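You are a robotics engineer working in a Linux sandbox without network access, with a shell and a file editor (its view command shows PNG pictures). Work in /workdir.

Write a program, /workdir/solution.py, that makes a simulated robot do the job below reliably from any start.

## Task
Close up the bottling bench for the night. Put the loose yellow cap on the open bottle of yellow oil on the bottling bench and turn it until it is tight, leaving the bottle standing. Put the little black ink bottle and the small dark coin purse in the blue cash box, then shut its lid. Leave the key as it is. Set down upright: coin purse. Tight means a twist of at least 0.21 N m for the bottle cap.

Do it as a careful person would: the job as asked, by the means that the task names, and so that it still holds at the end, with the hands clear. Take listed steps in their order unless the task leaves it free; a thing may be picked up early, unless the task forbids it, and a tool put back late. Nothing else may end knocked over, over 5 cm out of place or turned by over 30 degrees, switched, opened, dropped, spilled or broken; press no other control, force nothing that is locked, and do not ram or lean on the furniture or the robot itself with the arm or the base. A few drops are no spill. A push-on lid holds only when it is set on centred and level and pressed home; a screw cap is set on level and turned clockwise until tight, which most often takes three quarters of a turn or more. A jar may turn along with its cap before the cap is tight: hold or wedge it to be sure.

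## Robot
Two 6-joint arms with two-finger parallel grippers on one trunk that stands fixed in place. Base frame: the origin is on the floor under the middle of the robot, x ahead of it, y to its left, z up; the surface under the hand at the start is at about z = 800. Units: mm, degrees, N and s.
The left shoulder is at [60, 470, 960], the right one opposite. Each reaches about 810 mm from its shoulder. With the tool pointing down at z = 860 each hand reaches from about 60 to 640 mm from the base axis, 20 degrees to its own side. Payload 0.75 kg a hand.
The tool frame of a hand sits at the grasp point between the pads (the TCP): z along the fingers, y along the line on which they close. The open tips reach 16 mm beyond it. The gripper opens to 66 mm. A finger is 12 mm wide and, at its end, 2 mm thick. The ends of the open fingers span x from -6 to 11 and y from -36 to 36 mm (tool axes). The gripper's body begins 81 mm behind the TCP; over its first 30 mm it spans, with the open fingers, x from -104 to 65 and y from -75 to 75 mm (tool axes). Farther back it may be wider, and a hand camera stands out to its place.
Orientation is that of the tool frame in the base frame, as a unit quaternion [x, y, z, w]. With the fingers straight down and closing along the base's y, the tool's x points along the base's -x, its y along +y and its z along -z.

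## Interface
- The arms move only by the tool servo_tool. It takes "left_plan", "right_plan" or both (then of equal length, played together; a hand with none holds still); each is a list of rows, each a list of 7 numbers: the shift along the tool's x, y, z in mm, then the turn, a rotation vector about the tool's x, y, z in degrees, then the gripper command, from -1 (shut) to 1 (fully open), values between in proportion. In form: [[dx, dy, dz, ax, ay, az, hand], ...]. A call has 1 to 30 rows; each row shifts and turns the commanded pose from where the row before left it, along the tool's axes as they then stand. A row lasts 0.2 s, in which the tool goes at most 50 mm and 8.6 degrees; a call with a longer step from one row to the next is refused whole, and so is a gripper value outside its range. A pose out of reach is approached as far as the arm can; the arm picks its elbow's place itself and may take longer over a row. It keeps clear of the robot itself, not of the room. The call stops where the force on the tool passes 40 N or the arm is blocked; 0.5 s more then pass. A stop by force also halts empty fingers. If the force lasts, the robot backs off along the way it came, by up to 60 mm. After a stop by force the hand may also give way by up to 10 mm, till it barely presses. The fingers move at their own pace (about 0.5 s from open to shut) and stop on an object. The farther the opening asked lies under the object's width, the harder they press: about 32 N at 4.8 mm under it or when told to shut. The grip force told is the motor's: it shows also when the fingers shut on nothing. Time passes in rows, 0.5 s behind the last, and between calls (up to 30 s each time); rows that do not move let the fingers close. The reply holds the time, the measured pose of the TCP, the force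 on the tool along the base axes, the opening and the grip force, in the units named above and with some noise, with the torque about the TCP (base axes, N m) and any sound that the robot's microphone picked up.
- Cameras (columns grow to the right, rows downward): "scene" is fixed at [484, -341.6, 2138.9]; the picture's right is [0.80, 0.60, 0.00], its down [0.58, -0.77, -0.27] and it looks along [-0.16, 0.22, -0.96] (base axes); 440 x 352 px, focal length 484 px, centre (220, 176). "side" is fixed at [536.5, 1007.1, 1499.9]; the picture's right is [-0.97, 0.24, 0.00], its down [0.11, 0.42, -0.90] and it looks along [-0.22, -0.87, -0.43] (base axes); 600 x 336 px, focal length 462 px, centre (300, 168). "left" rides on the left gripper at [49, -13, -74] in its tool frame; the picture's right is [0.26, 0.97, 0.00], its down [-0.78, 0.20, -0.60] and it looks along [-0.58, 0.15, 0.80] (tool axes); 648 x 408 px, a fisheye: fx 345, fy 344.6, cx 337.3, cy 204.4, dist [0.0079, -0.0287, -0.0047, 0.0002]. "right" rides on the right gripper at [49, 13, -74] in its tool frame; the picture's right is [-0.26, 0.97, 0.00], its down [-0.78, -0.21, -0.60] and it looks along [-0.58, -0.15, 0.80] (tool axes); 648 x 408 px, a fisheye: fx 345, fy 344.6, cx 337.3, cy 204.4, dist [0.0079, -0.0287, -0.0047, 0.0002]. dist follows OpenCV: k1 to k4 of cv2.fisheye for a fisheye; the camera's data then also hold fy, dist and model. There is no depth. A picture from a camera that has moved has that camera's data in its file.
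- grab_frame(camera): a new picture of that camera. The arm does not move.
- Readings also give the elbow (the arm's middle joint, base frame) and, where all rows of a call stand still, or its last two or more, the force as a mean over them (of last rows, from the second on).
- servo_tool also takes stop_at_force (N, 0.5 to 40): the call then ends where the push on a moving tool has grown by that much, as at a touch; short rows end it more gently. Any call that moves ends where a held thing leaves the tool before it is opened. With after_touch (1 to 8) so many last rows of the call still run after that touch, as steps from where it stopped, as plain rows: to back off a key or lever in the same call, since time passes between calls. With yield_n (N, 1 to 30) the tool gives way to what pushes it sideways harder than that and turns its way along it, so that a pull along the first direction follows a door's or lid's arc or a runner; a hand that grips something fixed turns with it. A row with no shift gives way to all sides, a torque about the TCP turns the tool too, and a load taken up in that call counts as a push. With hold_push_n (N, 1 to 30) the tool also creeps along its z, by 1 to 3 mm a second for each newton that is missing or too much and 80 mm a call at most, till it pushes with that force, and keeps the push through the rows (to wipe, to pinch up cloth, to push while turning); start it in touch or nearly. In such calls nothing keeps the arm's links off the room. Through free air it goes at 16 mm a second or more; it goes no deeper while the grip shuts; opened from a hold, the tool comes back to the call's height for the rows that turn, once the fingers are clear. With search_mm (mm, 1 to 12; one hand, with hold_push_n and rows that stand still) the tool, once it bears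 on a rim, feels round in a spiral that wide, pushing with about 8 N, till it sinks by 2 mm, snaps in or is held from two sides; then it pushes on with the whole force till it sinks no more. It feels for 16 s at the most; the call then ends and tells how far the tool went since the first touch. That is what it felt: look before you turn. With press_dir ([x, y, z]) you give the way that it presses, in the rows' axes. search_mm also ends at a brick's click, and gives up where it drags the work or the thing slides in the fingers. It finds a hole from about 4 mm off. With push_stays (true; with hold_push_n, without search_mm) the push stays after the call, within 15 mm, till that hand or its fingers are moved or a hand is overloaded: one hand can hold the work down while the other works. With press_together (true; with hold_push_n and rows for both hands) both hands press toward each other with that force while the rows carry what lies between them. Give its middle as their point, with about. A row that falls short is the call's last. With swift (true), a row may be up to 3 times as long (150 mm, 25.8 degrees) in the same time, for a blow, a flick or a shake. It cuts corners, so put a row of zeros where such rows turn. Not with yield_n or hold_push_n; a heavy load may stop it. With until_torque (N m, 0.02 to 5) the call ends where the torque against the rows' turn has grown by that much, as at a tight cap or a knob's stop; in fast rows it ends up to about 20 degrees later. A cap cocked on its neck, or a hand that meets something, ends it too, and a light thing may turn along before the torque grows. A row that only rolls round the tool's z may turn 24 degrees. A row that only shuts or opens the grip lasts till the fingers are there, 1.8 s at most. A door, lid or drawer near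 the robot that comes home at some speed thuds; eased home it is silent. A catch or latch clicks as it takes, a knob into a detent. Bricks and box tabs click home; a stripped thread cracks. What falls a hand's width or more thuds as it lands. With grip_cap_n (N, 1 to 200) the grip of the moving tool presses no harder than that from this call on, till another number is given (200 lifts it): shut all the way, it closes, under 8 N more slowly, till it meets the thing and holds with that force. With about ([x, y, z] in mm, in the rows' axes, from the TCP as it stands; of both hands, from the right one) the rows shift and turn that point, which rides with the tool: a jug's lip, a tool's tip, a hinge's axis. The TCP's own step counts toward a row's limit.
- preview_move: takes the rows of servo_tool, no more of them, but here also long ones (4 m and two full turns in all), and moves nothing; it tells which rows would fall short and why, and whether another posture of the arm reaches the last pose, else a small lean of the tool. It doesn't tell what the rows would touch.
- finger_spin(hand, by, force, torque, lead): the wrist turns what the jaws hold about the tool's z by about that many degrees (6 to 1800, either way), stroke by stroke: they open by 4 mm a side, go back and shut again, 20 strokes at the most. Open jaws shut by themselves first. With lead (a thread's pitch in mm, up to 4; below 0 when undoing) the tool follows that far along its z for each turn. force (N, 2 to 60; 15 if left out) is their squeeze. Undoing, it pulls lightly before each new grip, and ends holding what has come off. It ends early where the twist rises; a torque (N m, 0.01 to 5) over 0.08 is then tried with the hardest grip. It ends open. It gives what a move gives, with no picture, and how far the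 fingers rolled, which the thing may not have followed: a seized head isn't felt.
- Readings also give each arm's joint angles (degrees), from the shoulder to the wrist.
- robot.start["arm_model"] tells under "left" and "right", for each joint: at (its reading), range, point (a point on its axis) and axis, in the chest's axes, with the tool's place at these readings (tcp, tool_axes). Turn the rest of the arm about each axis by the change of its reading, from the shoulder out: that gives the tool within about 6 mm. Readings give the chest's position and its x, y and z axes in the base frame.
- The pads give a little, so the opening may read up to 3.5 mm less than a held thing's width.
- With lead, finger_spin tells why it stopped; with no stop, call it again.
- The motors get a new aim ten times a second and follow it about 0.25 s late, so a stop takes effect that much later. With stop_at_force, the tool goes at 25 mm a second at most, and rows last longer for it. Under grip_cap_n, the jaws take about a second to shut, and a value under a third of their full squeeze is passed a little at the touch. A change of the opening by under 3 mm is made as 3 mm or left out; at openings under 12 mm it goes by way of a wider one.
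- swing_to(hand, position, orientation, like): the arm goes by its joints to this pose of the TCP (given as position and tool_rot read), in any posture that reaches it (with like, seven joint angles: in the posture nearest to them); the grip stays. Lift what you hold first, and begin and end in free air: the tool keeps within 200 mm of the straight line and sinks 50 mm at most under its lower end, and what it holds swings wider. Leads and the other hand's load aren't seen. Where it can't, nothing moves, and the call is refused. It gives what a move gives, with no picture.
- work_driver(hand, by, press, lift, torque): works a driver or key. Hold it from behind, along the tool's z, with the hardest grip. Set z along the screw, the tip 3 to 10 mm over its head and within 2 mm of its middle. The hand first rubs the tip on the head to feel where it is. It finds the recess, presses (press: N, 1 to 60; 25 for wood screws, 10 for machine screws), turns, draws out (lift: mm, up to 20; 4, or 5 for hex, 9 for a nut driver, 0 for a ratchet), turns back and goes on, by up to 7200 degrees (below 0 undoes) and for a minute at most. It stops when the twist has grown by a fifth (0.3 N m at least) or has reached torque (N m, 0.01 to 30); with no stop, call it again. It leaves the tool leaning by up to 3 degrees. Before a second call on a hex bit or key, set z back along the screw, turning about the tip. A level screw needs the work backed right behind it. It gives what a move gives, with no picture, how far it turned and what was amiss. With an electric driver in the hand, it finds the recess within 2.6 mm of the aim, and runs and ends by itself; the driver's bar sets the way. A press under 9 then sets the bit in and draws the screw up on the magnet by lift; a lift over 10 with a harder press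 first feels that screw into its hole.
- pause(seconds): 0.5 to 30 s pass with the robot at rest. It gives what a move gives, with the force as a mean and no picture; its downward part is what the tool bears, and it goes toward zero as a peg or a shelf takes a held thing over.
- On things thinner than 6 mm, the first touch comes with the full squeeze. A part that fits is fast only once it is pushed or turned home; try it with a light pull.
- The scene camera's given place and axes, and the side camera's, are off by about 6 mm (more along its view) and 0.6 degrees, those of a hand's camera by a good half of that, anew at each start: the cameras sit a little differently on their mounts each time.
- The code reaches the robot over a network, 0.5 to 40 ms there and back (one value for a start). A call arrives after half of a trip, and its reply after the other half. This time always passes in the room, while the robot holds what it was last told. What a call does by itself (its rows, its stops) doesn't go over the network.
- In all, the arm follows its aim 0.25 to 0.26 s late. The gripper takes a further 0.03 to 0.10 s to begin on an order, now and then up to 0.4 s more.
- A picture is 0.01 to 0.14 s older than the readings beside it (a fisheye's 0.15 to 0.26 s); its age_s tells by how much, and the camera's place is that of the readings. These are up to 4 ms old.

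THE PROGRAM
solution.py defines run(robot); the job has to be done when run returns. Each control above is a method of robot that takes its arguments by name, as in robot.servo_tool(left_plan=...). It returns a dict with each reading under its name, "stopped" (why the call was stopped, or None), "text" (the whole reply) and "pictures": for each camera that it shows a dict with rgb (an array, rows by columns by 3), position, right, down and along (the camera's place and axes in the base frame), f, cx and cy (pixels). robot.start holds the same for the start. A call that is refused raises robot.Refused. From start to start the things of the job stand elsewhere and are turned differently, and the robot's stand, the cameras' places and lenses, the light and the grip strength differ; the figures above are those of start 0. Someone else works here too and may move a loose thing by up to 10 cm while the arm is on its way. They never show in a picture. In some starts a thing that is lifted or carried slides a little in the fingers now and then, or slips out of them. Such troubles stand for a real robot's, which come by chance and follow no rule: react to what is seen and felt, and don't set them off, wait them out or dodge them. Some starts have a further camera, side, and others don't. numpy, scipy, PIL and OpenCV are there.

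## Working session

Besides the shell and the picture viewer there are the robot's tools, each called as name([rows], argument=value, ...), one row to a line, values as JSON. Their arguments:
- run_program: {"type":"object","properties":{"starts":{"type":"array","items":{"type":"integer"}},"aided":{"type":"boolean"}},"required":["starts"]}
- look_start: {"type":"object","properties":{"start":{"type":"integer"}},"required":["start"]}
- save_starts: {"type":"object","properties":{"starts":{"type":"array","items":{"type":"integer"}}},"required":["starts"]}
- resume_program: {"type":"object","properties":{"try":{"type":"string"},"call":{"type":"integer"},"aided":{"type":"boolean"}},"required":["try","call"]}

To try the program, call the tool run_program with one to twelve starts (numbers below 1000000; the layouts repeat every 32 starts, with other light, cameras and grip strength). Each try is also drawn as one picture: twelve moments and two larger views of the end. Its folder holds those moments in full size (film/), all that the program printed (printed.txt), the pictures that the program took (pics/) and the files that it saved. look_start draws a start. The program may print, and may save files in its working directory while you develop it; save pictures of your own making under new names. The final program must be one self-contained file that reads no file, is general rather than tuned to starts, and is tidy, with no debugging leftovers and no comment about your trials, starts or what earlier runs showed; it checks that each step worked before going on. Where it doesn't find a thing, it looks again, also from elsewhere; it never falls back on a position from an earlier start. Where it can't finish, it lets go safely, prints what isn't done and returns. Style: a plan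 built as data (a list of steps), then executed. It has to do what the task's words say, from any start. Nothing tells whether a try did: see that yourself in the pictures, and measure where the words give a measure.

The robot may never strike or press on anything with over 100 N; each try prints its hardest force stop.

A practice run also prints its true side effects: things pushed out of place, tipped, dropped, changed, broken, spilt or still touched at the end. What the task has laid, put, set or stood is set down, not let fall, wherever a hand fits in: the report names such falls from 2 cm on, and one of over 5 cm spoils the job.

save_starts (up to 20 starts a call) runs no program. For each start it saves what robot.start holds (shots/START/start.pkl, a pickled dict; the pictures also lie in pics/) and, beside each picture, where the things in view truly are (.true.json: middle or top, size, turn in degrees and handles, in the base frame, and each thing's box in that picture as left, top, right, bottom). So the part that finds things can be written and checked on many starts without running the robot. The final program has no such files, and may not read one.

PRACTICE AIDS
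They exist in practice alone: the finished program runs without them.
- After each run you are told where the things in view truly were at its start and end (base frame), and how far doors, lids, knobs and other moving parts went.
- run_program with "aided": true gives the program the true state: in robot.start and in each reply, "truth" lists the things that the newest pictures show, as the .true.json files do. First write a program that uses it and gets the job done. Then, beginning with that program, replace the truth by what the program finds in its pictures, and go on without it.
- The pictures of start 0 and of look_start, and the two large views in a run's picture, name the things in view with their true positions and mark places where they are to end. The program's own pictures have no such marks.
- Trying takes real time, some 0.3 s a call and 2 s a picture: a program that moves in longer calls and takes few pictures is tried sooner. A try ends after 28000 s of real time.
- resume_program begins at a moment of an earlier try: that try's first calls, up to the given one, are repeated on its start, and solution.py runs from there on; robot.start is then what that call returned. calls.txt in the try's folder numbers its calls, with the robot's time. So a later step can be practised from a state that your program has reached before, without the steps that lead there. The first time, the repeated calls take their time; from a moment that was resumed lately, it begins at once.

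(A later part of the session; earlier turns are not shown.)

```bash
cd /workdir; tail -n +24 runs/019_start14/log.txt | cut -c1-200
```

```text
39 l move_to/sweep [ 253.7  501.4 1156.1] lag [ 4  1 -4] J6 -10 F [9 0 9] Tz 0.09 w 66.0 
  cal True (np.int64(4436), np.float64(0.9488770053475936)) [-1.56 -0.12  0.14  4.18  0.07  0.4  -0.02 -0.1  -1.99  4.27  0.55  0.11  0.75  3.46  0.2  -0.23 -0.08]
  search capped bottle [637.6  422.16 800.  ] 0 0 0.0 0.82
  search cash box [415.09  23.09 800.  ] 173 0 75.64 0.73
  search oil bottle [ 377.98 -184.8   800.  ] 0 0 147.71 0.59
  search bottle cap [ 420.46 -299.16  800.  ] 0 0 0.0 0.79
  search coin purse [305.38 230.74 800.  ] 84 0 0.0 0.7
  search ink bottle [498.13 231.53 800.  ] 0 0 0.0 0.66
  opt take the bottle cap [-135.2     0.1     8.5    83.98] [14. 59. 32. 32.]
40 r pick/grip [ 251.9 -500.2 1159.1] lag [ 2 -3 -3] J6 -11 F [ 9 -4  8] Tz 0.06 w 47.0 
41 r move_to/sweep [ 420.6 -299.5  868.3] lag [1 2 5] J6 136 F [2 1 4] Tz 0.05 w 47.0 
  fit 17 confirm/refine bottle cap [ 420.5 -299.   800. ] d [0.  0.2 0. ] yaw 0 tilt 0.0 state 0.0 sup 0.94
  refine bottle cap [ 420.49 -298.96  800.  ] 0.0 0.77
43 r close_on/glide [ 421.7 -298.9  861.8] lag [2 2 5] J6 136 F [3 1 5] Tz -0.02 w 47.0 
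44 r close_on/glide [ 421.1 -299.2  855.5] lag [2 3 5] J6 136 F [1 1 5] Tz -0.03 w 47.0 
45 r close_on/glide [ 420.2 -299.3  848. ] lag [2 3 4] J6 137 F [3 1 6] Tz 0.02 w 47.0 
46 r close_on/glide [ 418.7 -300.9  841.7] lag [0 3 2] J6 137 F [-2 -1  4] Tz -0.02 w 47.0 
47 r close_on/glide [ 419.6 -300.8  837.9] lag [0 2 3] J6 137 F [-3 -2  4] Tz -0.08 w 47.0 
48 r close_on/glide [ 422.  -299.7  832. ] lag [2 3 5] J6 137 F [3 0 6] Tz -0.02 w 47.0 
49 r close_on/glide [ 419.5 -300.9  824.4] lag [2 4 4] J6 137 F [1 1 5] Tz 0.02 w 47.0 
50 r close_on/glide [ 419.  -301.2  821.1] lag [1 4 4] J6 137 F [3 1 6] Tz -0.01 w 47.0 
51 r close_on/glide [ 419.2 -301.2  818.1] lag [1 4 4] J6 137 F [1 2 6] Tz 0.0 w 47.0 
  fit 18 confirm/refine bottle cap [ 420.7 -299.6  800. ] d [ 0.2 -0.6  0. ] yaw 0 tilt 0.0 state 0.0 sup 0.98
  refine bottle cap [ 420.7  -299.58  800.  ] 0.0 0.64
53 r close_on/grip [ 418.5 -301.5  817.3] lag [0 3 3] J6 137 F [-9 -4  4] Tz -0.02 w 30.0 cap[418 -300 808 -90 0]
54 r pick/glide [ 415.6 -302.7  817.6] lag [-3  2 -3] J6 137 F [-8 -4 -1] Tz 0.03 w 30.0 cap[415 -301 808 -90 1]
55 r pick/glide [ 415.9 -302.9  821.5] lag [ -6   1 -12] J6 137 F [ 0 -2 -9] Tz 0.01 w 30.0 cap[415 -302 812 -90 1]
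56 r pick/glide [ 418.6 -301.9  836.3] lag [ -5   0 -12] J6 137 F [ 0 -1 -9] Tz -0.02 w 30.0 cap[418 -301 826 -90 0]
57 r pick/glide [ 418.4 -301.9  842.7] lag [ -5   0 -13] J6 137 F [ -2  -1 -10] Tz -0.02 w 30.0 cap[418 -301 833 -90 0]
58 r pick/glide [ 418.6 -301.8  849.9] lag [ -5   0 -12] J6 137 F [ -2  -1 -10] Tz -0.02 w 30.0 cap[418 -300 840 -89 0]
59 r pick/glide [ 418.4 -301.8  856.3] lag [ -5   0 -12] J6 137 F [ 1  0 -9] Tz 0.04 w 30.0 cap[418 -300 846 -89 0]
60 r pick/glide [ 418.8 -300.5  862.6] lag [ -5   1 -12] J6 137 F [-2  0 -8] Tz 0.08 w 30.0 cap[418 -299 853 -90 0]
  opt look into the bottle [-113.56] [38.]
61 r move_to/sweep [ 378.4 -291.4  984.2] lag [  0  -1 -10] J6 145 F [ 0  0 -8] Tz 0.08 w 30.0 cap[378 -290 974 -96 4]
62 r move_to/sweep [ 357.5 -211.1 1071.2] lag [  2  -2 -11] J6 154 F [ 2  0 -8] Tz -0.02 w 30.0 cap[359 -208 1062 -93 11]
63 r sight_neck/settle [ 354.4 -208.9 1082.6] lag [  2  -1 -11] J6 154 F [ 3  2 -7] Tz 0.02 w 30.0 cap[356 -206 1074 -93 12]
  neck 19 [ 377.58 -182.   1020.  ] d [-0.4  2.8  0. ] 7.75 cam [ -0.13  -2.04 145.71]
  fit 20 carry/measure_load bottle cap [ 356.2 -203.6 1066. ] d [-0.7 -0.5 -0.3] yaw -4 tilt 13.6 state 0.0 sup 1.0
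  held [ 1.84 -0.42  9.93] [ -1.51  -0.07 -57.28]
  opt put the bottle cap down [82.29] [14. 59.]
66 r move_to/sweep [ 379.  -184.1 1102.1] lag [ 0 -2  2] J6 72 F [-13 -12 -12] Tz -0.02 w 30.0 cap[377 -184 1092 -8 1]
  fit 21 seat_cap/measure_load bottle cap [ 377.5 -183.1 1084.3] d [ 0.2  0.5 -0.4] yaw 82 tilt 0.4 state 0.0 sup 0.92
  held [ 1.95  0.11 10.32] [ -0.89  -0.09 -57.29]
68 r seat_cap/glide [ 379.5 -182.8 1096.7] lag [ 0 -1  3] J6 72 F [5 3 7] Tz -0.01 w 30.0 cap[378 -182 1087 -7 1]
69 r seat_cap/glide [ 379.6 -182.8 1083.8] lag [ 1  0 -2] J6 72 F [9 8 8] Tz 0.01 w 30.0 cap[378 -182 1074 -7 1]
70 r seat_cap/glide [ 379.7 -182.7 1081.1] lag [ 2  1 -3] J6 72 F [10 10  7] Tz 0.02 w 30.0 cap[378 -182 1071 -7 1]
71 r seat_cap/glide [ 380.1 -182.3 1069.8] lag [ 3  2 -9] J6 72 F [15 13  8] Tz 0.03 w 30.0 cap[378 -182 1060 -7 1]
72 r seat_cap/glide [ 379.3 -183.1 1068.9] lag [ 3  2 -9] J6 72 F [15 13  7] Tz 0.0 w 30.0 cap[378 -183 1059 -7 1]
73 r seat_cap/glide [ 378.1 -183.9 1063.7] lag [ 2  2 -8] J6 72 F [14 13  7] Tz 0.01 w 30.0 cap[377 -184 1054 -7 1]
74 r seat_cap/glide [ 379.1 -182.9 1058.1] lag [ 2  1 -6] J6 72 F [ 9 10  5] Tz -0.01 w 30.0 cap[377 -183 1048 -8 1]
75 r seat_cap/lower [ 378.2 -183.8 1058.3] lag [ 1  1 -4] J6 72 F [ 1  0 -3] Tz 0.02 w 30.0 
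76 r seat_cap/lower [ 379.2 -183.  1058.3] lag [ 1  0 -1] J6 72 F [4 3 4] Tz 0.0 w 30.0 cap[378 -183 1048 -7 1]
77 r seat_cap/lower [ 379.4 -183.8 1057.5] lag [1 0 3] J6 72 F [5 4 6] Tz 0.0 w 30.0 cap[378 -183 1047 -7 1]
78 r seat_cap/lower [ 378.5 -183.6 1052.9] lag [ 1 -1  4] J6 72 F [4 2 6] Tz 0.07 w 30.0 cap[377 -183 1043 -8 1]
79 r seat_cap/lower [ 378.7 -183.1 1052.4] lag [ 1 -1  6] J6 72 F [2 1 6] Tz -0.05 w 30.0 cap[377 -183 1042 -7 1]
80 r seat_cap/lower [ 378.6 -182.6 1048.3] lag [ 0 -1  5] J6 72 F [ 0 -2  4] Tz -0.02 w 30.0 cap[377 -183 1038 -7 1]
81 r seat_cap/lower [ 379.4 -182.2 1047.8] lag [0 0 5] J6 72 F [3 2 6] Tz 0.03 w 30.0 cap[378 -182 1038 -7 1]
82 r seat_cap/lower [ 378.6 -182.7 1044.2] lag [0 0 3] J6 72 F [3 3 6] Tz -0.01 w 30.0 cap[377 -182 1034 -7 1]
83 r seat_cap/lower [ 378.6 -182.7 1044.2] lag [0 0 2] J6 72 F [3 4 6] Tz 0.0 w 30.0 
84 r seat_cap/lower [ 379.2 -182.4 1041.7] lag [0 0 1] J6 72 F [6 5 6] Tz -0.01 w 30.0 cap[378 -182 1031 -7 1]
85 r seat_cap/lower [ 379.2 -182.4 1041.7] lag [0 1 1] J6 72 F [5 5 7] Tz -0.03 w 30.0 
86 r seat_cap/lower [ 379.4 -182.3 1041.6] lag [0 2 3] J6 72 F [ 9  9 14] Tz -0.06 w 30.0 
87 r seat_cap/lower [ 379.4 -182.6 1041.7] lag [0 2 6] J6 72 F [ 9 10 16] Tz -0.06 w 30.0 cap[378 -182 1032 -7 1]
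88 r seat_cap/lower [ 379.5 -182.8 1041.8] lag [ 1  2 10] J6 72 F [ 4  4 12] Tz -0.05 w 30.0 
89 r seat_cap/lower [ 379.2 -183.3 1039.2] lag [ 1  2 14] J6 72 F [1 1 3] Tz -0.03 w 30.0 cap[378 -183 1029 -7 1]
90 r seat_cap/lower [ 379.8 -183.6 1033.5] lag [ 2  1 13] J6 72 F [ 4  5 14] Tz 0.0 w 30.0 cap[378 -183 1024 -7 0]
91 r seat_cap/lower [ 379.8 -183.5 1033.4] lag [ 3  1 14] J6 72 F [10  8 17] Tz 0.02 w 29.8 
92 r seat_cap/lower [ 379.5 -183.6 1033.4] lag [ 3  0 16] J6 72 F [11  8 23] Tz -0.09 w 29.8 
93 r seat_cap/lower [ 379.5 -183.4 1033.4] lag [ 4  0 20] J6 72 F [11  7 26] Tz -0.04 w 29.8 
94 r seat_cap/lower [ 378.8 -184.3 1033.5] lag [ 1  1 13] J6 72 F [-5 -5  7] Tz 0.02 w 29.8 oil[378 -183 912 -93 0] cap[377 -184 1024 -7 0]
95 r let_go/grip [ 378.8 -184.2 1033.6] lag [ 1  1 13] J6 72 F [0 0 0] Tz 0.02 w 42.7 cap[378 -183 1024 -7 0]
96 r let_go/glide [ 377.  -186.1 1027.7] lag [-1 -1  2] J6 72 F [-9 -8 -4] Tz 0.01 w 42.7 
97 r let_go/glide [ 378.8 -183.9 1037.5] lag [-1 -1 -4] J6 72 F [-7 -7 -7] Tz 0.02 w 42.7 
98 r let_go/glide [ 379.7 -183.  1042.2] lag [  0   0 -10] J6 71 F [-2 -2 -8] Tz 0.01 w 42.7 
99 r let_go/glide [ 379.2 -184.1 1050.4] lag [  1   1 -13] J6 72 F [ 1  1 -8] Tz 0.03 w 42.7 
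100 r let_go/glide [ 378.5 -183.5 1060. ] lag [  1   2 -12] J6 72 F [-2  0 -9] Tz 0.01 w 42.7 
101 r let_go/glide [ 378.7 -184.  1062.9] lag [  1   2 -13] J6 72 F [-2  1 -8] Tz 0.02 w 42.7 
102 r let_go/glide [ 379.1 -185.6 1068. ] lag [  1   1 -13] J6 72 F [ 1  0 -7] Tz -0.04 w 42.7 
103 r let_go/glide [ 379.3 -185.2 1077.4] lag [ 2  0 -9] J6 72 F [-2 -3 -8] Tz 0.0 w 42.7 
104 r let_go/glide [ 377.6 -185.3 1083.5] lag [ 1 -1 -4] J6 72 F [-7 -6 -8] Tz 0.02 w 42.7 
105 r grip_cap/grip [ 377.6 -185.3 1083.6] lag [ 1 -1 -4] J6 72 F [-5 -5 -7] Tz 0.05 w 46.8 
106 r move_to/sweep [ 377.7 -183.3 1070.7] lag [0 0 5] J6 -138 F [4 4 6] Tz -0.06 w 46.8 
  fit 22 tighten_cap/grip_cap bottle cap [ 378.  -182.3 1015.7] d [0.6 1.1 0. ] yaw 0 tilt 0.0 state 0.0 sup 0.97
108 r grip_cap/glide [ 378.5 -184.1 1065.5] lag [ 0 -1  4] J6 -138 F [3 2 6] Tz 0.03 w 46.8 
109 r grip_cap/glide [ 378.5 -184.3 1064.9] lag [ 1 -2  6] J6 -138 F [1 0 6] Tz -0.02 w 46.8 
110 r grip_cap/glide [ 378.  -182.6 1058.7] lag [ 1 -2  5] J6 -138 F [3 1 7] Tz -0.07 w 46.8 
111 r grip_cap/glide [ 378.  -182.1 1055.9] lag [ 1 -1  6] J6 -138 F [3 2 6] Tz 0.03 w 46.8 
112 r grip_cap/glide [ 378.3 -182.6 1051.9] lag [ 1 -1  6] J6 -138 F [1 2 5] Tz -0.04 w 46.8 
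113 r grip_cap/glide [ 378.6 -182.2 1048. ] lag [ 2 -1  6] J6 -138 F [3 2 6] Tz 0.03 w 46.8 
  fit 23 tighten_cap/grip_cap bottle cap [ 378.5 -182.4 1016.2] d [ 0.5 -0.2  0.5] yaw 0 tilt 0.0 state 0.0 sup 1.0
115 r grip_cap/glide [ 379.1 -181.8 1044.9] lag [ 2 -1  6] J6 -138 F [3 1 6] Tz 0.01 w 46.8 
116 r grip_cap/glide [ 378.1 -182.7 1038.3] lag [ 1 -1  4] J6 -138 F [4 4 5] Tz 0.0 w 46.8 
117 r grip_cap/glide [ 378.4 -182.4 1038.3] lag [ 1 -1  4] J6 -138 F [0 0 5] Tz -0.01 w 46.8 
118 r grip_cap/glide [ 378.5 -181.4 1033.1] lag [1 0 3] J6 -138 F [4 5 6] Tz -0.03 w 46.8 
119 r grip_cap/settle [ 378.9 -181.5 1032.5] lag [1 1 1] J6 -138 F [6 6 5] Tz 0.0 w 46.8 
120 r grip_cap/settle [ 378.7 -181.9 1031.7] lag [ 1  1 -1] J6 -138 F [3 4 1] Tz 0.03 w 46.8 
121 r grip_cap/settle [ 377.3 -182.9 1031.7] lag [ 0  1 -4] J6 -138 F [-5 -4 -6] Tz -0.03 w 46.8 
122 r grip_cap/settle [ 378.8 -183.1 1034.3] lag [ 0  0 -4] J6 -138 F [-7 -7 -7] Tz 0.05 w 46.8 
123 r grip_cap/settle [ 380.  -182.7 1034.5] lag [ 1  0 -3] J6 -138 F [4 5 2] Tz 0.0 w 46.8 
124 r grip_cap/settle [ 379.3 -181.8 1034.5] lag [ 2  1 -3] J6 -138 F [10  9  5] Tz -0.01 w 46.8 
125 r grip_cap/settle [ 378.6 -182.3 1033.1] lag [ 2  1 -4] J6 -138 F [11 11  6] Tz 0.02 w 46.8 
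126 r grip_cap/settle [ 378.6 -182.3 1033.1] lag [ 2  1 -5] J6 -138 F [8 6 1] Tz 0.04 w 46.8 
127 r grip_cap/grip [ 378.7 -182.3 1033.1] lag [ 2  1 -5] J6 -138 F [13 12  7] Tz -0.01 w 30.0 
128 r tighten_cap/twist [ 378.7 -182.5 1033.2] lag [ 1 -1  2] J6 -138 F [-1  0  0] Tz -0.04 w 30.0 
129 r tighten_cap/twist [ 378.7 -182.5 1033. ] lag [ 2 -1 12] J6 -138 F [0 0 9] Tz 0.01 w 30.0 
130 r tighten_cap/twist [ 378.8 -182.6 1032.9] lag [ 2 -1 18] J6 -138 F [ 2  2 19] Tz 0.05 w 30.0 
131 r tighten_cap/twist [ 378.8 -182.7 1032.8] lag [ 2 -1 18] J6 -128 F [ 8  7 23] Tz 0.05 w 30.0 oil[378 -183 912 -94 0] cap[378 -183 1024 -16 0]
132 r tighten_cap/twist [ 378.8 -182.7 1032.8] lag [ 2 -1 17] J6 -118 F [ 0 -1 15] Tz 0.1 w 30.0 cap[378 -183 1023 -27 0]
133 r tighten_cap/twist [ 378.7 -182.7 1032.7] lag [ 1 -1 17] J6 -108 F [-3 -4 13] Tz 0.07 w 30.0 cap[378 -183 1023 -36 0]
134 r tighten_cap/twist [ 378.7 -182.7 1032.5] lag [ 1  0 17] J6 -98 F [-2 -2 14] Tz 0.07 w 30.0 cap[378 -183 1023 -46 0]
135 r tighten_cap/twist [ 378.8 -182.8 1032.4] lag [ 1  0 17] J6 -88 F [ 3  2 18] Tz 0.09 w 30.0 cap[378 -183 1023 -57 0]
136 r tighten_cap/twist [ 378.7 -183.  1032.3] lag [ 1  0 17] J6 -78 F [ 6  4 20] Tz 0.06 w 30.0 cap[378 -183 1023 -66 0]
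137 r tighten_cap/twist [ 378.6 -182.9 1032.2] lag [ 1  0 17] J6 -68 F [ 1  1 17] Tz 0.07 w 30.0 cap[378 -183 1023 -76 0]
138 r tighten_cap/twist [ 378.5 -183.  1032.1] lag [ 0  0 17] J6 -58 F [-2 -3 14] Tz 0.06 w 30.0 cap[378 -183 1023 -87 0]
139 r tighten_cap/twist [ 378.4 -183.  1032. ] lag [ 0  0 17] J6 -48 F [ 2  3 17] Tz 0.07 w 30.0 cap[378 -183 1023 -96 0]
140 r tighten_cap/twist [ 378.5 -183.1 1031.8] lag [ 0 -1 17] J6 -38 F [ 0 -1 16] Tz 0.1 w 30.0 cap[378 -183 1023 -107 0]
141 r tighten_cap/twist [ 378.2 -183.1 1031.9] lag [ 0  0 17] J6 -28 F [-7 -5  9] Tz 0.09 w 30.0 cap[378 -183 1022 -116 0]
142 r tighten_cap/twist [ 378.2 -183.1 1031.7] lag [ 1  0 18] J6 -18 F [ 0 -1 16] Tz 0.08 w 30.0 cap[378 -183 1022 -126 0]
143 r tighten_cap/twist [ 378.2 -183.  1031.6] lag [ 1  0 17] J6 -8 F [-3 -1 16] Tz 0.1 w 30.0 cap[378 -183 1022 -136 0]
144 r tighten_cap/twist [ 378.2 -182.8 1031.5] lag [ 1  0 17] J6 2 F [-2 -2 15] Tz 0.08 w 30.0 cap[378 -183 1022 -146 0]
145 r tighten_cap/twist [ 378.1 -182.8 1031.4] lag [ 1  0 17] J6 12 F [ 2  0 13] Tz 0.06 w 30.0 cap[378 -183 1022 -156 0]
146 r tighten_cap/twist [ 378.1 -182.8 1031.2] lag [ 1  1 18] J6 22 F [ 4  3 20] Tz 0.09 w 30.0 cap[378 -183 1022 -166 0]
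147 r tighten_cap/twist [ 378.2 -182.7 1031. ] lag [ 0  1 17] J6 32 F [ 4  5 21] Tz 0.08 w 30.0 cap[378 -183 1022 -176 0]
148 r tighten_cap/twist [ 378.  -182.6 1030.9] lag [ 0  0 16] J6 42 F [ 2  1 16] Tz 0.06 w 30.0 cap[378 -183 1022 174 0]
149 r tighten_cap/twist [ 378.  -182.5 1030.8] lag [ 0  0 16] J6 52 F [ 3  2 17] Tz 0.06 w 30.0 cap[378 -183 1022 164 0]
150 r tighten_cap/twist [ 378.3 -182.2 1030.8] lag [ 0  1 17] J6 62 F [ 3  3 18] Tz 0.06 w 30.0 cap[378 -182 1022 154 0]
151 r tighten_cap/twist [ 378.3 -182.2 1030.8] lag [ 0  1 17] J6 72 F [ 3  2 18] Tz 0.04 w 30.0 cap[378 -183 1021 144 0]
152 r tighten_cap/twist [ 378.4 -182.2 1030.7] lag [-1  1 16] J6 82 F [-2 -1 12] Tz 0.07 w 30.0 cap[378 -183 1021 135 1]
153 r tighten_cap/twist [ 378.2 -182.3 1030.5] lag [ 0  1 17] J6 92 F [-2 -1 16] Tz 0.07 w 30.0 cap[378 -183 1021 125 0]
154 r tighten_cap/twist [ 378.3 -182.  1030.4] lag [ 0  1 17] J6 102 F [ 4  4 19] Tz 0.09 w 30.0 cap[378 -183 1021 115 0]
155 r tighten_cap/twist [ 378.4 -182.1 1030.3] lag [ 0  0 16] J6 112 F [ 1  1 15] Tz 0.02 w 30.0 cap[378 -183 1021 105 0]
156 r tighten_cap/twist [ 378.2 -182.1 1030. ] lag [ 0  0 17] J6 122 F [-6 -6 10] Tz 0.1 w 30.0 oil[378 -183 912 -95 0] cap[378 -183 1021 95 0]
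157 r tighten_cap/twist [ 378.2 -182.1 1029.9] lag [ 0  1 18] J6 132 F [-4 -3 14] Tz 0.06 w 30.0 cap[378 -183 1021 85 0]
158 r tighten_cap/twist [ 378.3 -182.1 1029.8] lag [ 0  1 18] J6 142 F [ 1  2 18] Tz 0.07 w 30.0 cap[378 -183 1021 76 0]
159 r tighten_cap/twist [ 378.1 -181.8 1029.9] lag [ 1  1 -9] J6 142 F [10  8  2] Tz -0.06 w 30.0 oil[378 -183 912 -94 0]
160 r tighten_cap/grip [ 378.5 -182.2 1030. ] lag [ 2  1 -9] J6 142 F [9 8 2] Tz 0.0 w 47.0 
161 r tighten_cap/glide [ 377.7 -182.9 1031.7] lag [  1   0 -11] J6 141 F [ 1  0 -7] Tz -0.02 w 47.0 
162 r tighten_cap/glide [ 378.  -182.7 1038.4] lag [  1  -1 -12] J6 142 F [ 1  0 -8] Tz 0.04 w 47.0 
163 r tighten_cap/glide [ 378.5 -182.2 1045.6] lag [  1  -1 -10] J6 142 F [-1 -2 -8] Tz 0.02 w 47.0 
164 r tighten_cap/glide [ 378.2 -182.5 1050.8] lag [ 1 -1 -8] J6 142 F [-4 -2 -8] Tz -0.03 w 47.0 
165 r tighten_cap/glide [ 377.7 -182.5 1057. ] lag [ 0 -2 -3] J6 142 F [-7 -7 -9] Tz 0.03 w 47.0 
166 r tighten_cap/glide [ 378.1 -181.8 1061. ] lag [ 0 -2  0] J6 142 F [-10 -10  -7] Tz 0.04 w 47.0 
167 r tighten_cap/glide [ 377.  -182.  1063.8] lag [-1 -2  2] J6 142 F [-13 -11  -9] Tz -0.01 w 47.0 
168 r grip_cap/grip [ 377.  -182.  1063.8] lag [-1 -2  2] J6 142 F [-12 -12  -8] Tz 0.0 w 47.0 
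170 r move_to/sweep [ 379.5 -182.9 1063.6] lag [ 1 -1 -3] J6 -138 F [-3 -2 -3] Tz -0.04 w 47.0 
  fit 24 tighten_cap/grip_cap bottle cap [ 377.6 -182.2 1012.6] d [-0.9  0.3 -3.7] yaw 0 tilt 0.0 state 0.0 sup 0.96
172 r grip_cap/glide [ 380.2 -182.6 1059.3] lag [ 1  0 -3] J6 -138 F [8 9 6] Tz -0.04 w 47.0 
< truncated lines 148-284 >
...06 w 38.4 
304 l let_go/glide [382.7  10.6 873.9] lag [ -4   2 -21] J6 93 F [-2  4 -8] Tz -0.05 w 38.4 
305 l let_go/glide [383.3   9.4 880.4] lag [ -4   1 -20] J6 93 F [-3  6 -8] Tz -0.05 w 38.4 
  fit 30 confirm/refine ink bottle [381.4   9.5 804. ] d [ 2.  -0.3  0. ] yaw -166 tilt 0.0 state 0.0 sup 0.78
  refine ink bottle [381.44   9.49 804.  ] 0.0 0.37
  opt take the coin purse [ 85.26  -4.73  35.06 -35.09 -11.11 113.79] [26. 22. 58. 86.]
307 l pick/grip [384.5   9.1 881.6] lag [ -3   0 -19] J6 93 F [ 18 -28   0] Tz 0.03 w 42.5 
308 l pick/move_to [382.4  14.1 885.3] lag [ -2   0 -18] J6 90 F [ 16 -25  -1] Tz 0.03 w 42.5 
309 l move_to/sweep [346.5  81.  896.5] lag [ -2   0 -14] J6 58 F [ 13 -18   0] Tz -0.01 w 42.5 
310 l move_to/sweep [321.4 186.6 891.2] lag [-1 -1 -7] J6 -20 F [ 11 -13  -2] Tz 0.04 w 42.5 
311 l pick/move_to [319.4 193.2 896. ] lag [-1 -2 -7] J6 -24 F [ 10 -13  -2] Tz 0.12 w 42.5 
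312 l pick/move_to [317.6 198.1 896. ] lag [-1 -3 -7] J6 -28 F [ 10 -13  -2] Tz 0.06 w 42.5 
313 l pick/move_to [316.1 205.8 894.4] lag [-1 -2 -7] J6 -32 F [ 10 -12  -2] Tz 0.1 w 42.5 
314 l pick/move_to [313.4 209.9 894. ] lag [ 0 -2 -6] J6 -36 F [  8 -13  -1] Tz 0.11 w 42.5 
315 l pick/move_to [309.5 215.6 892.8] lag [-1 -2 -5] J6 -40 F [  9 -12  -2] Tz 0.13 w 42.5 
316 l pick/move_to [307.  222.6 891.2] lag [-2 -2 -5] J6 -43 F [  9 -13  -2] Tz 0.14 w 42.5 
317 l pick/move_to [305.5 227.1 889.4] lag [-1 -2 -5] J6 -48 F [ 10 -12  -3] Tz 0.03 w 42.5 
  fit 31 confirm/refine coin purse [305.  231.2 800. ] d [-0.4  0.5  0. ] yaw 84 tilt 0.0 state 0.0 sup 0.92
  refine coin purse [304.96 231.23 800.  ] 0.0 0.54
319 l close_on/glide [305.7 226.9 887.6] lag [-1 -3 -1] J6 -48 F [ 6 -8  0] Tz 0.16 w 42.5 
320 l close_on/glide [306.  227.5 882.7] lag [ 0 -3  5] J6 -48 F [ 1 -2  5] Tz 0.01 w 42.5 
321 l close_on/glide [305.9 227.1 871. ] lag [ 1 -3  6] J6 -47 F [ 1 -2  6] Tz -0.06 w 42.5 
322 l close_on/glide [304.4 228.9 862.4] lag [ 1 -2  4] J6 -47 F [0 1 3] Tz -0.02 w 42.5 
323 l close_on/glide [305.6 227.5 859.1] lag [ 2 -3  6] J6 -47 F [ 3 -1  6] Tz 0.08 w 42.5 
324 l close_on/glide [304.5 228.1 850.5] lag [ 2 -3  6] J6 -47 F [ 2 -2  6] Tz 0.06 w 42.5 
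325 l close_on/glide [303.6 227.6 848. ] lag [ 1 -3  6] J6 -47 F [ 1 -3  6] Tz 0.03 w 42.5 
326 l close_on/glide [304.4 228.2 843.3] lag [ 1 -3  4] J6 -47 F [-2  1  4] Tz -0.06 w 42.5 
  fit 32 confirm/refine coin purse [305.5 231.5 800. ] d [0.6 0.3 0. ] yaw 85 tilt 0.0 state 0.0 sup 0.87
  refine coin purse [305.54 231.49 800.  ] 0.0 0.49
328 l close_on/grip [304.2 228.4 843.2] lag [ 0 -3  4] J6 -47 F [-5  5  3] Tz -0.11 w 22.8 coin purse[306 230 833 -96 0]
329 l pick/glide [302.6 230.1 843.5] lag [-1 -1 -2] J6 -46 F [-1  2 -3] Tz 0.05 w 22.8 coin purse[304 232 833 -96 1]
330 l pick/glide [301.5 232.2 849.2] lag [-4  2 -9] J6 -47 F [  0  -1 -10] Tz -0.01 w 22.8 coin purse[303 234 838 -96 2]
331 l pick/glide [304.2 228.9 861.6] lag [ -4   3 -10] J6 -47 F [ -2   1 -11] Tz -0.06 w 22.8 coin purse[306 231 851 -96 0]
332 l pick/glide [304.5 228.9 869. ] lag [ -3   3 -10] J6 -47 F [ -1   0 -11] Tz -0.14 w 22.8 coin purse[306 231 858 -96 0]
333 l pick/glide [304.4 228.7 875.6] lag [-3  3 -9] J6 -47 F [ -1   0 -11] Tz -0.1 w 22.8 coin purse[306 230 865 -96 0]
334 l pick/glide [303.7 228.8 881.4] lag [ -3   3 -10] J6 -47 F [  1   1 -11] Tz -0.04 w 22.8 coin purse[306 231 871 -96 0]
335 l pick/glide [304.4 228.1 888.6] lag [-3  2 -9] J6 -47 F [ 0  0 -9] Tz -0.08 w 22.8 coin purse[307 230 878 -96 1]
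  fit 33 carry/measure_load coin purse [304.1 232.7 844.9] d [-0.7  0.6 -0.5] yaw 85 tilt 1.7 state 0.0 sup 0.7
  held [ 2.38 -0.76 15.69] [  3.05   0.69 -57.21]
  opt put the coin purse down [-29.22 -13.   168.53] [24. 24.]
337 l move_to/sweep [322.7 196.7 937.2] lag [-1  2  1] J6 -63 F [-9 11 -4] Tz 0.03 w 22.8 coin purse[326 199 927 -114 2]
338 l move_to/sweep [441.8  34.  894.7] lag [-1  1  2] J6 -151 F [-9 12  0] Tz 0.09 w 22.8 coin purse[445 32 878 160 1]
  fit 34 put/measure_load coin purse [443.5  32.6 843.6] d [-2.2 -0.1 -7.4] yaw -20 tilt 2.0 state 0.0 sup 0.73
  held [-0.06  0.04 22.93] [  1.27  -0.43 -57.28]
340 l put/glide [442.6  32.  888.9] lag [-1  0  2] J6 -151 F [-8 10 -1] Tz -0.01 w 22.8 coin purse[446 30 872 160 1]
341 l put/glide [443.3  31.1 886.1] lag [-1 -2  5] J6 -150 F [-1  1  4] Tz 0.02 w 22.8 coin purse[447 29 870 160 1]
342 l put/glide [442.4  32.7 873.7] lag [-2 -2  2] J6 -150 F [-17  20  -3] Tz -0.05 w 22.8 coin purse[445 31 857 161 2]
343 l put/glide [443.4  32.4 870.8] lag [-3 -2  2] J6 -150 F [-23  27  -4] Tz -0.09 w 22.8 coin purse[446 31 854 161 2]
344 l put/glide [446.1  32.2 864.2] lag [-2 -2  1] J6 -150 F [  7 -11   4] Tz 0.05 w 22.8 coin purse[449 30 847 161 2]
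345 l put/lower [446.5  32.5 862.9] lag [-1 -2  1] J6 -150 F [ 7 -9  5] Tz -0.01 w 22.8 coin purse[449 31 846 161 2]
346 l put/lower [446.2  33.  860.3] lag [ 0 -1  0] J6 -150 F [  8 -10   4] Tz -0.01 w 22.8 coin purse[449 31 843 162 2]
347 l put/lower [445.6  33.3 854.4] lag [ 0  0 -5] J6 -150 F [ 19 -25   6] Tz 0.02 w 22.8 coin purse[448 31 838 162 2]
348 l put/lower [445.6  33.3 854.4] lag [ 1  1 -9] J6 -150 F [0 0 0] Tz 0.01 w 22.8 coin purse[448 31 838 161 2]
349 l put/lower [445.1  32.7 858.9] lag [ 0  2 -7] J6 -150 F [-16  19  -5] Tz 0.04 w 22.8 coin purse[448 31 842 161 2]
350 l put/lower [445.5  32.  854.1] lag [ 1  2 -8] J6 -150 F [ 19 -21   4] Tz 0.06 w 22.8 coin purse[448 30 837 161 1]
351 l put/lower [445.5  32.  854.1] lag [ 1  2 -8] J6 -150 F [ 14 -15   3] Tz 0.0 w 22.8 
352 l put/lower [445.7  31.5 854. ] lag [ 1  1 -6] J6 -150 F [ 7 -6  1] Tz -0.01 w 22.8 coin purse[449 30 837 161 1]
353 l put/lower [445.1  31.4 853.7] lag [ 1  0 -3] J6 -149 F [-3  4  0] Tz -0.08 w 22.8 coin purse[448 29 837 162 1]
354 l put/lower [444.3  31.5 854.1] lag [0 0 2] J6 -150 F [-21  25  -2] Tz 0.01 w 22.8 coin purse[448 30 837 161 1]
355 l put/lower [445.8  29.9 853.5] lag [ 1 -3  8] J6 -150 F [ 10 -12  10] Tz 0.07 w 22.8 coin purse[449 28 837 161 1]
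356 l put/lower [443.6  31.4 856. ] lag [-1  1 -6] J6 -150 F [-15  19  -5] Tz -0.05 w 22.8 coin purse[447 29 839 161 1]
357 l let_go/grip [444.5  30.2 855.2] lag [ 0  0 -7] J6 -150 F [ 15 -17   2] Tz 0.03 w 37.9 coin purse[447 29 836 161 0]
358 l let_go/glide [443.   31.  855.9] lag [ -2   1 -11] J6 -150 F [-3  4 -4] Tz -0.03 w 37.9 
359 l let_go/glide [443.1  31.1 860.4] lag [ -3   1 -15] J6 -150 F [ 1 -2 -4] Tz -0.01 w 37.9 
360 l let_go/glide [443.4  30.6 869. ] lag [ -3   1 -15] J6 -150 F [-9 11 -7] Tz -0.02 w 37.9 
361 l let_go/glide [444.8  29.8 870.6] lag [ -3   0 -18] J6 -150 F [ 0  0 -5] Tz -0.01 w 37.9 
362 l let_go/glide [444.4  31.6 874. ] lag [ -2   1 -22] J6 -150 F [-3  6 -8] Tz -0.1 w 37.9 
363 l let_go/glide [443.9  31.7 882. ] lag [ -2   2 -23] J6 -150 F [-2  4 -8] Tz -0.05 w 37.9 
364 l let_go/glide [443.9  30.  890.2] lag [ -2   0 -20] J6 -150 F [ 14 -17  -1] Tz -0.04 w 37.9 
365 l let_go/glide [444.3  30.  904.5] lag [-2 -1 -7] J6 -150 F [ 5 -8  1] Tz 0.02 w 37.9 
366 l let_go/glide [444.4  29.8 904.5] lag [-1 -2  1] J6 -150 F [-10  11  -1] Tz 0.01 w 37.9 
367 l let_go/glide [443.4  30.5 901.5] lag [-1 -3  2] J6 -150 F [-20  24  -5] Tz 0.03 w 37.9 
  fit 35 confirm/refine coin purse [444.9  30.9 804. ] d [-0.8 -1.3  0. ] yaw -19 tilt 0.0 state 0.0 sup 0.92
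  refine coin purse [444.94  30.89 804.  ] 0.0 0.72
  opt push the lid [ 0.34 81.37 81.61 36.87] [20. 20. 19. 19.]
369 l move_to/sweep [ 252.9  503.4 1156.5] lag [ 3  3 -4] J6 -10 F [11  0  8] Tz -0.01 w 37.9 
370 r swing_lid/grip [ 251.5 -503.4 1157.5] lag [ 2 -3 -3] J6 -9 F [7 1 5] Tz 0.0 w 0.0 
371 r move_to/sweep [ 326.1 -228.  1048.7] lag [ 0 -2  5] J6 -51 F [ 0 -2  7] Tz 0.17 w 0.0 
372 r move_to/sweep [ 310.9 -141.7  999.6] lag [-1 -2  4] J6 -57 F [-2 -2  4] Tz 0.09 w 0.0 
373 r shut_lid/swing_lid [ 311.2 -135.2  995.6] lag [-2 -2  1] J6 -55 F [-7 -8 -4] Tz -0.12 w 0.0 
374 r shut_lid/swing_lid [ 314.4 -129.2 1001.2] lag [-1 -3  1] J6 -54 F [-8 -8 -4] Tz -0.14 w 0.0 
375 r shut_lid/swing_lid [ 314.2 -123.8 1005.5] lag [-1 -4  1] J6 -52 F [ -9 -11  -4] Tz -0.12 w 0.0 lid[102.7]
376 r shut_lid/swing_lid [ 314.1 -116.5 1007.4] lag [-2 -4  1] J6 -51 F [ -8 -10  -4] Tz -0.08 w 0.0 lid[99.8]
377 r shut_lid/swing_lid [ 315.6 -110.6 1010.2] lag [-2 -4  1] J6 -50 F [ -8 -11  -4] Tz -0.14 w 0.0 lid[97.3]
378 r shut_lid/swing_lid [ 317.  -103.9 1013. ] lag [-1 -4  1] J6 -49 F [ -8 -11  -4] Tz -0.12 w 0.0 lid[94.7]
379 r shut_lid/swing_lid [ 317.4  -98.3 1014.8] lag [-1 -5  1] J6 -48 F [ -9 -11  -4] Tz -0.09 w 0.0 lid[92.5]
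380 r shut_lid/swing_lid [ 316.9  -91.5 1016.1] lag [-2 -5  1] J6 -47 F [ -7 -11  -4] Tz 0.11 w 0.0 lid[90.0]
381 r shut_lid/swing_lid [ 320.1  -85.1 1018.1] lag [-1 -5  2] J6 -46 F [ -9 -11  -4] Tz -0.09 w 0.0 lid[87.3]
382 r shut_lid/swing_lid [ 318.8  -78.2 1017.7] lag [-2 -5  1] J6 -45 F [ -8 -11  -4] Tz 0.01 w 0.0 lid[84.8]
383 r shut_lid/swing_lid [ 321.7  -71.6 1020.3] lag [-1 -4  2] J6 -44 F [ -9 -10  -5] Tz -0.13 w 0.0 lid[82.4]
384 r shut_lid/swing_lid [ 321.5  -65.1 1020.6] lag [-1 -4  3] J6 -42 F [ -8 -12  -4] Tz -0.09 w 0.0 lid[80.0]
385 r shut_lid/swing_lid [ 321.8  -58.3 1019.9] lag [-1 -4  2] J6 -42 F [ -9 -10  -3] Tz -0.07 w 0.0 lid[77.4]
386 r shut_lid/swing_lid [ 324.2  -51.6 1019.4] lag [ 0 -3  1] J6 -42 F [ -8 -10  -4] Tz -0.14 w 0.0 lid[74.8]
387 r shut_lid/swing_lid [ 323.3  -45.2 1019.9] lag [-1 -3  1] J6 -40 F [ -8 -12  -4] Tz 0.02 w 0.0 lid[68.5]
388 r shut_lid/swing_lid [ 325.1  -38.7 1019.8] lag [-1 -3  2] J6 -40 F [ -8 -13  -4] Tz -0.1 w 0.0 lid[-0.0] heard: thud
389 r shut_lid/swing_lid [ 326.4  -32.6 1019.3] lag [ 0 -3  3] J6 -39 F [ -9 -12  -4] Tz -0.1 w 0.0 
390 r shut_lid/swing_lid [ 326.   -25.6 1017.2] lag [-1 -3  2] J6 -38 F [ -8 -12  -4] Tz 0.0 w 0.0 
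391 r shut_lid/swing_lid [ 327.7  -20.1 1015.5] lag [-1 -4  2] J6 -38 F [ -9 -12  -2] Tz 0.09 w 0.0 
392 r shut_lid/swing_lid [ 329.2  -11.3 1014.2] lag [ 0 -3  2] J6 -37 F [-10 -13  -4] Tz -0.13 w 0.0 
393 r shut_lid/swing_lid [ 328.6   -6.3 1010.9] lag [-1 -3  1] J6 -36 F [ -9 -13  -5] Tz -0.08 w 0.0 
394 r shut_lid/swing_lid [ 330.8   -0.6 1010.9] lag [ 0 -3  2] J6 -36 F [ -8 -11  -4] Tz -0.05 w 0.0 
395 r shut_lid/swing_lid [ 329.7    5.1 1006.9] lag [-1 -4  1] J6 -35 F [ -8 -13  -2] Tz 0.13 w 0.0 
396 r shut_lid/swing_lid [ 330.5   12.7 1004.5] lag [-2 -3  1] J6 -35 F [ -8 -10  -1] Tz 0.11 w 0.0 
397 r shut_lid/swing_lid [ 333.8   16.8 1001.9] lag [ 0 -4  2] J6 -35 F [ -8 -14  -2] Tz 0.09 w 0.0 
398 r shut_lid/swing_lid [334.3  24.  998.5] lag [ 1 -3  2] J6 -35 F [ -9 -14  -5] Tz -0.04 w 0.0 
399 r shut_lid/swing_lid [331.7  28.7 993.8] lag [-1 -4  1] J6 -33 F [ -8 -14  -1] Tz 0.13 w 0.0 
400 r shut_lid/swing_lid [335.2  34.5 991.5] lag [-1 -4  1] J6 -33 F [ -9 -15  -3] Tz 0.07 w 0.0 
401 r shut_lid/swing_lid [335.3  39.8 987.3] lag [ 0 -4  2] J6 -33 F [ -8 -14  -2] Tz 0.1 w 0.0 
402 r shut_lid/swing_lid [336.6  45.1 982.2] lag [ 0 -4  1] J6 -33 F [ -8 -13  -1] Tz 0.08 w 0.0 
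403 r shut_lid/swing_lid [336.2  50.8 978.5] lag [ 0 -3  2] J6 -33 F [ -9 -16  -2] Tz -0.02 w 0.0 
404 r shut_lid/swing_lid [336.7  55.4 973.9] lag [ 0 -2  2] J6 -32 F [-10 -16  -3] Tz -0.09 w 0.0 
405 r shut_lid/swing_lid [337.9  58.6 970.3] lag [ 0 -3  4] J6 -32 F [-5 -8  1] Tz 0.08 w 0.0 
406 r shut_lid/swing_lid [337.9  63.8 962.2] lag [-1 -2  2] J6 -32 F [-10 -15  -3] Tz -0.01 w 0.0 
407 r shut_lid/swing_lid [339.3  67.3 956.9] lag [ 0 -3  1] J6 -32 F [ -9 -16  -1] Tz 0.13 w 0.0 
408 r shut_lid/swing_lid [338.9  71.4 952.7] lag [-1 -3  0] J6 -32 F [ -7 -14  -1] Tz 0.07 w 0.0 
409 r shut_lid/swing_lid [340.7  74.9 948. ] lag [ 0 -3  1] J6 -32 F [ -8 -16  -1] Tz 0.1 w 0.0 
410 r shut_lid/swing_lid [341.   80.3 944.7] lag [ 1 -1  4] J6 -32 F [-3 -7  2] Tz 0.13 w 0.0 
411 r shut_lid/swing_lid [339.6  81.9 933.2] lag [ 0 -1  1] J6 -32 F [-10 -16  -2] Tz -0.05 w 0.0 
412 r shut_lid/swing_lid [342.1  83.4 930.9] lag [ 1 -2  3] J6 -32 F [ -8 -13   1] Tz 0.09 w 0.0 
413 r shut_lid/swing_lid [340.9  86.8 922.1] lag [ 0 -3  1] J6 -32 F [ -8 -14   1] Tz 0.1 w 0.0 
414 r shut_lid/swing_lid [341.1  90.2 917.2] lag [ 0 -2  1] J6 -32 F [-10 -16   1] Tz 0.13 w 0.0 
415 r shut_lid/swing_lid [341.5  92.3 911.4] lag [-1 -2  1] J6 -33 F [-10 -16   1] Tz 0.05 w 0.0 
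416 r shut_lid/swing_lid [342.6  94.4 908.1] lag [ 0 -1  5] J6 -33 F [-3 -4  4] Tz 0.12 w 0.0 
417 r shut_lid/lower [342.6  94.7 906.8] lag [0 0 5] J6 -33 F [-2 -5  3] Tz 0.1 w 0.0 
418 r shut_lid/lower [342.7  95.2 906.3] lag [0 1 6] J6 -33 F [-2  0  4] Tz 0.05 w 0.0 
419 r shut_lid/lower [342.3  94.8 903.8] lag [-1  1  6] J6 -34 F [2 5 6] Tz 0.14 w 0.0 
420 r shut_lid/lower [342.9  93.9 901.9] lag [0 1 6] J6 -34 F [-5 -7  4] Tz -0.08 w 0.0 
421 r shut_lid/lower [343.   93.9 901.9] lag [0 0 8] J6 -34 F [-10 -16   3] Tz 0.0 w 0.0 
422 r shut_lid/lower [343.   94.2 901.8] lag [ 0  0 11] J6 -33 F [-10 -18   5] Tz -0.01 w 0.0 
423 r shut_lid/lower [343.6  96.2 901.8] lag [ 1  2 15] J6 -33 F [-4 -9  7] Tz 0.04 w 0.0 coin purse[447 30 836 161 0] cash box[416 22 829 172 0]
424 r shut_lid/lower [343.8  96.5 901.8] lag [ 3  5 21] J6 -34 F [-2 -5 12] Tz 0.09 w 0.0 
425 r shut_lid/lower [342.9  94.9 901.8] lag [0 2 6] J6 -33 F [-2 -2  5] Tz 0.05 w 0.0 
426 r shut_lid [343.2  95.1 901.7] lag [ 6 11 47] J6 -33 F [-3 -7 24] Tz 0.15 w 0.0 
427 r shut_lid [343.4  95.2 901.5] lag [ 7 15 58] J6 -33 F [-3 -8 30] Tz -0.08 w 0.0 ink[383 9 828 109 0]
428 r shut_lid [343.6  95.1 901.6] lag [ 6 17 60] J6 -33 F [ 6  8 34] Tz 0.17 w 0.0 
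429 r shut_lid [343.6  95.2 901.6] lag [ 4 16 58] J6 -33 F [ 4  6 31] Tz 0.15 w 0.0 
430 r shut_lid [343.6  95.2 901.6] lag [ 4 16 58] J6 -33 F [ 4  6 31] Tz 0.15 w 0.0 
Traceback (most recent call last):
  File "solution.py", line 978, in follow
    self.reply, self.aim = self.robot.servo_tool(**{f"{self.side}_plan": rows}), aims[-1]
                           ~~~~~~~~~~~~~~~~~~~~~^^^^^^^^^^^^^^^^^^^^^^^^^^^^^^^
Refused: row 1 steps farther than a row can; nothing moved

The above exception was the direct cause of the following exception:

Traceback (most recent call last):
  File "solution.py", line 1451, in run
    try: _run(robot)
         ~~~~^^^^^^^
  File "solution.py", line 1401, in run
    j=Job(robot); j.survey(); j.seat_cap(); j.tighten_cap(); j.swing_lid(102); j.stow(Ink); j.stow(Purse); j.shut_lid(); j.scene()
                                                                                                           ~~~~~~~~~~^^
  File "solution.py", line 1395, in shut_lid
    arm.follow([unloaded])
    ~~~~~~~~~~^^^^^^^^^^^^
  File "solution.py", line 1423, in g
    try: r=f(*a,**k); return r
           ~^^^^^^^^
  File "solution.py", line 980, in follow
    raise Failed(str(refusal)) from refusal
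<run_path>.Failed: row 1 steps farther than a row can; nothing moved

cpu 101.08
```

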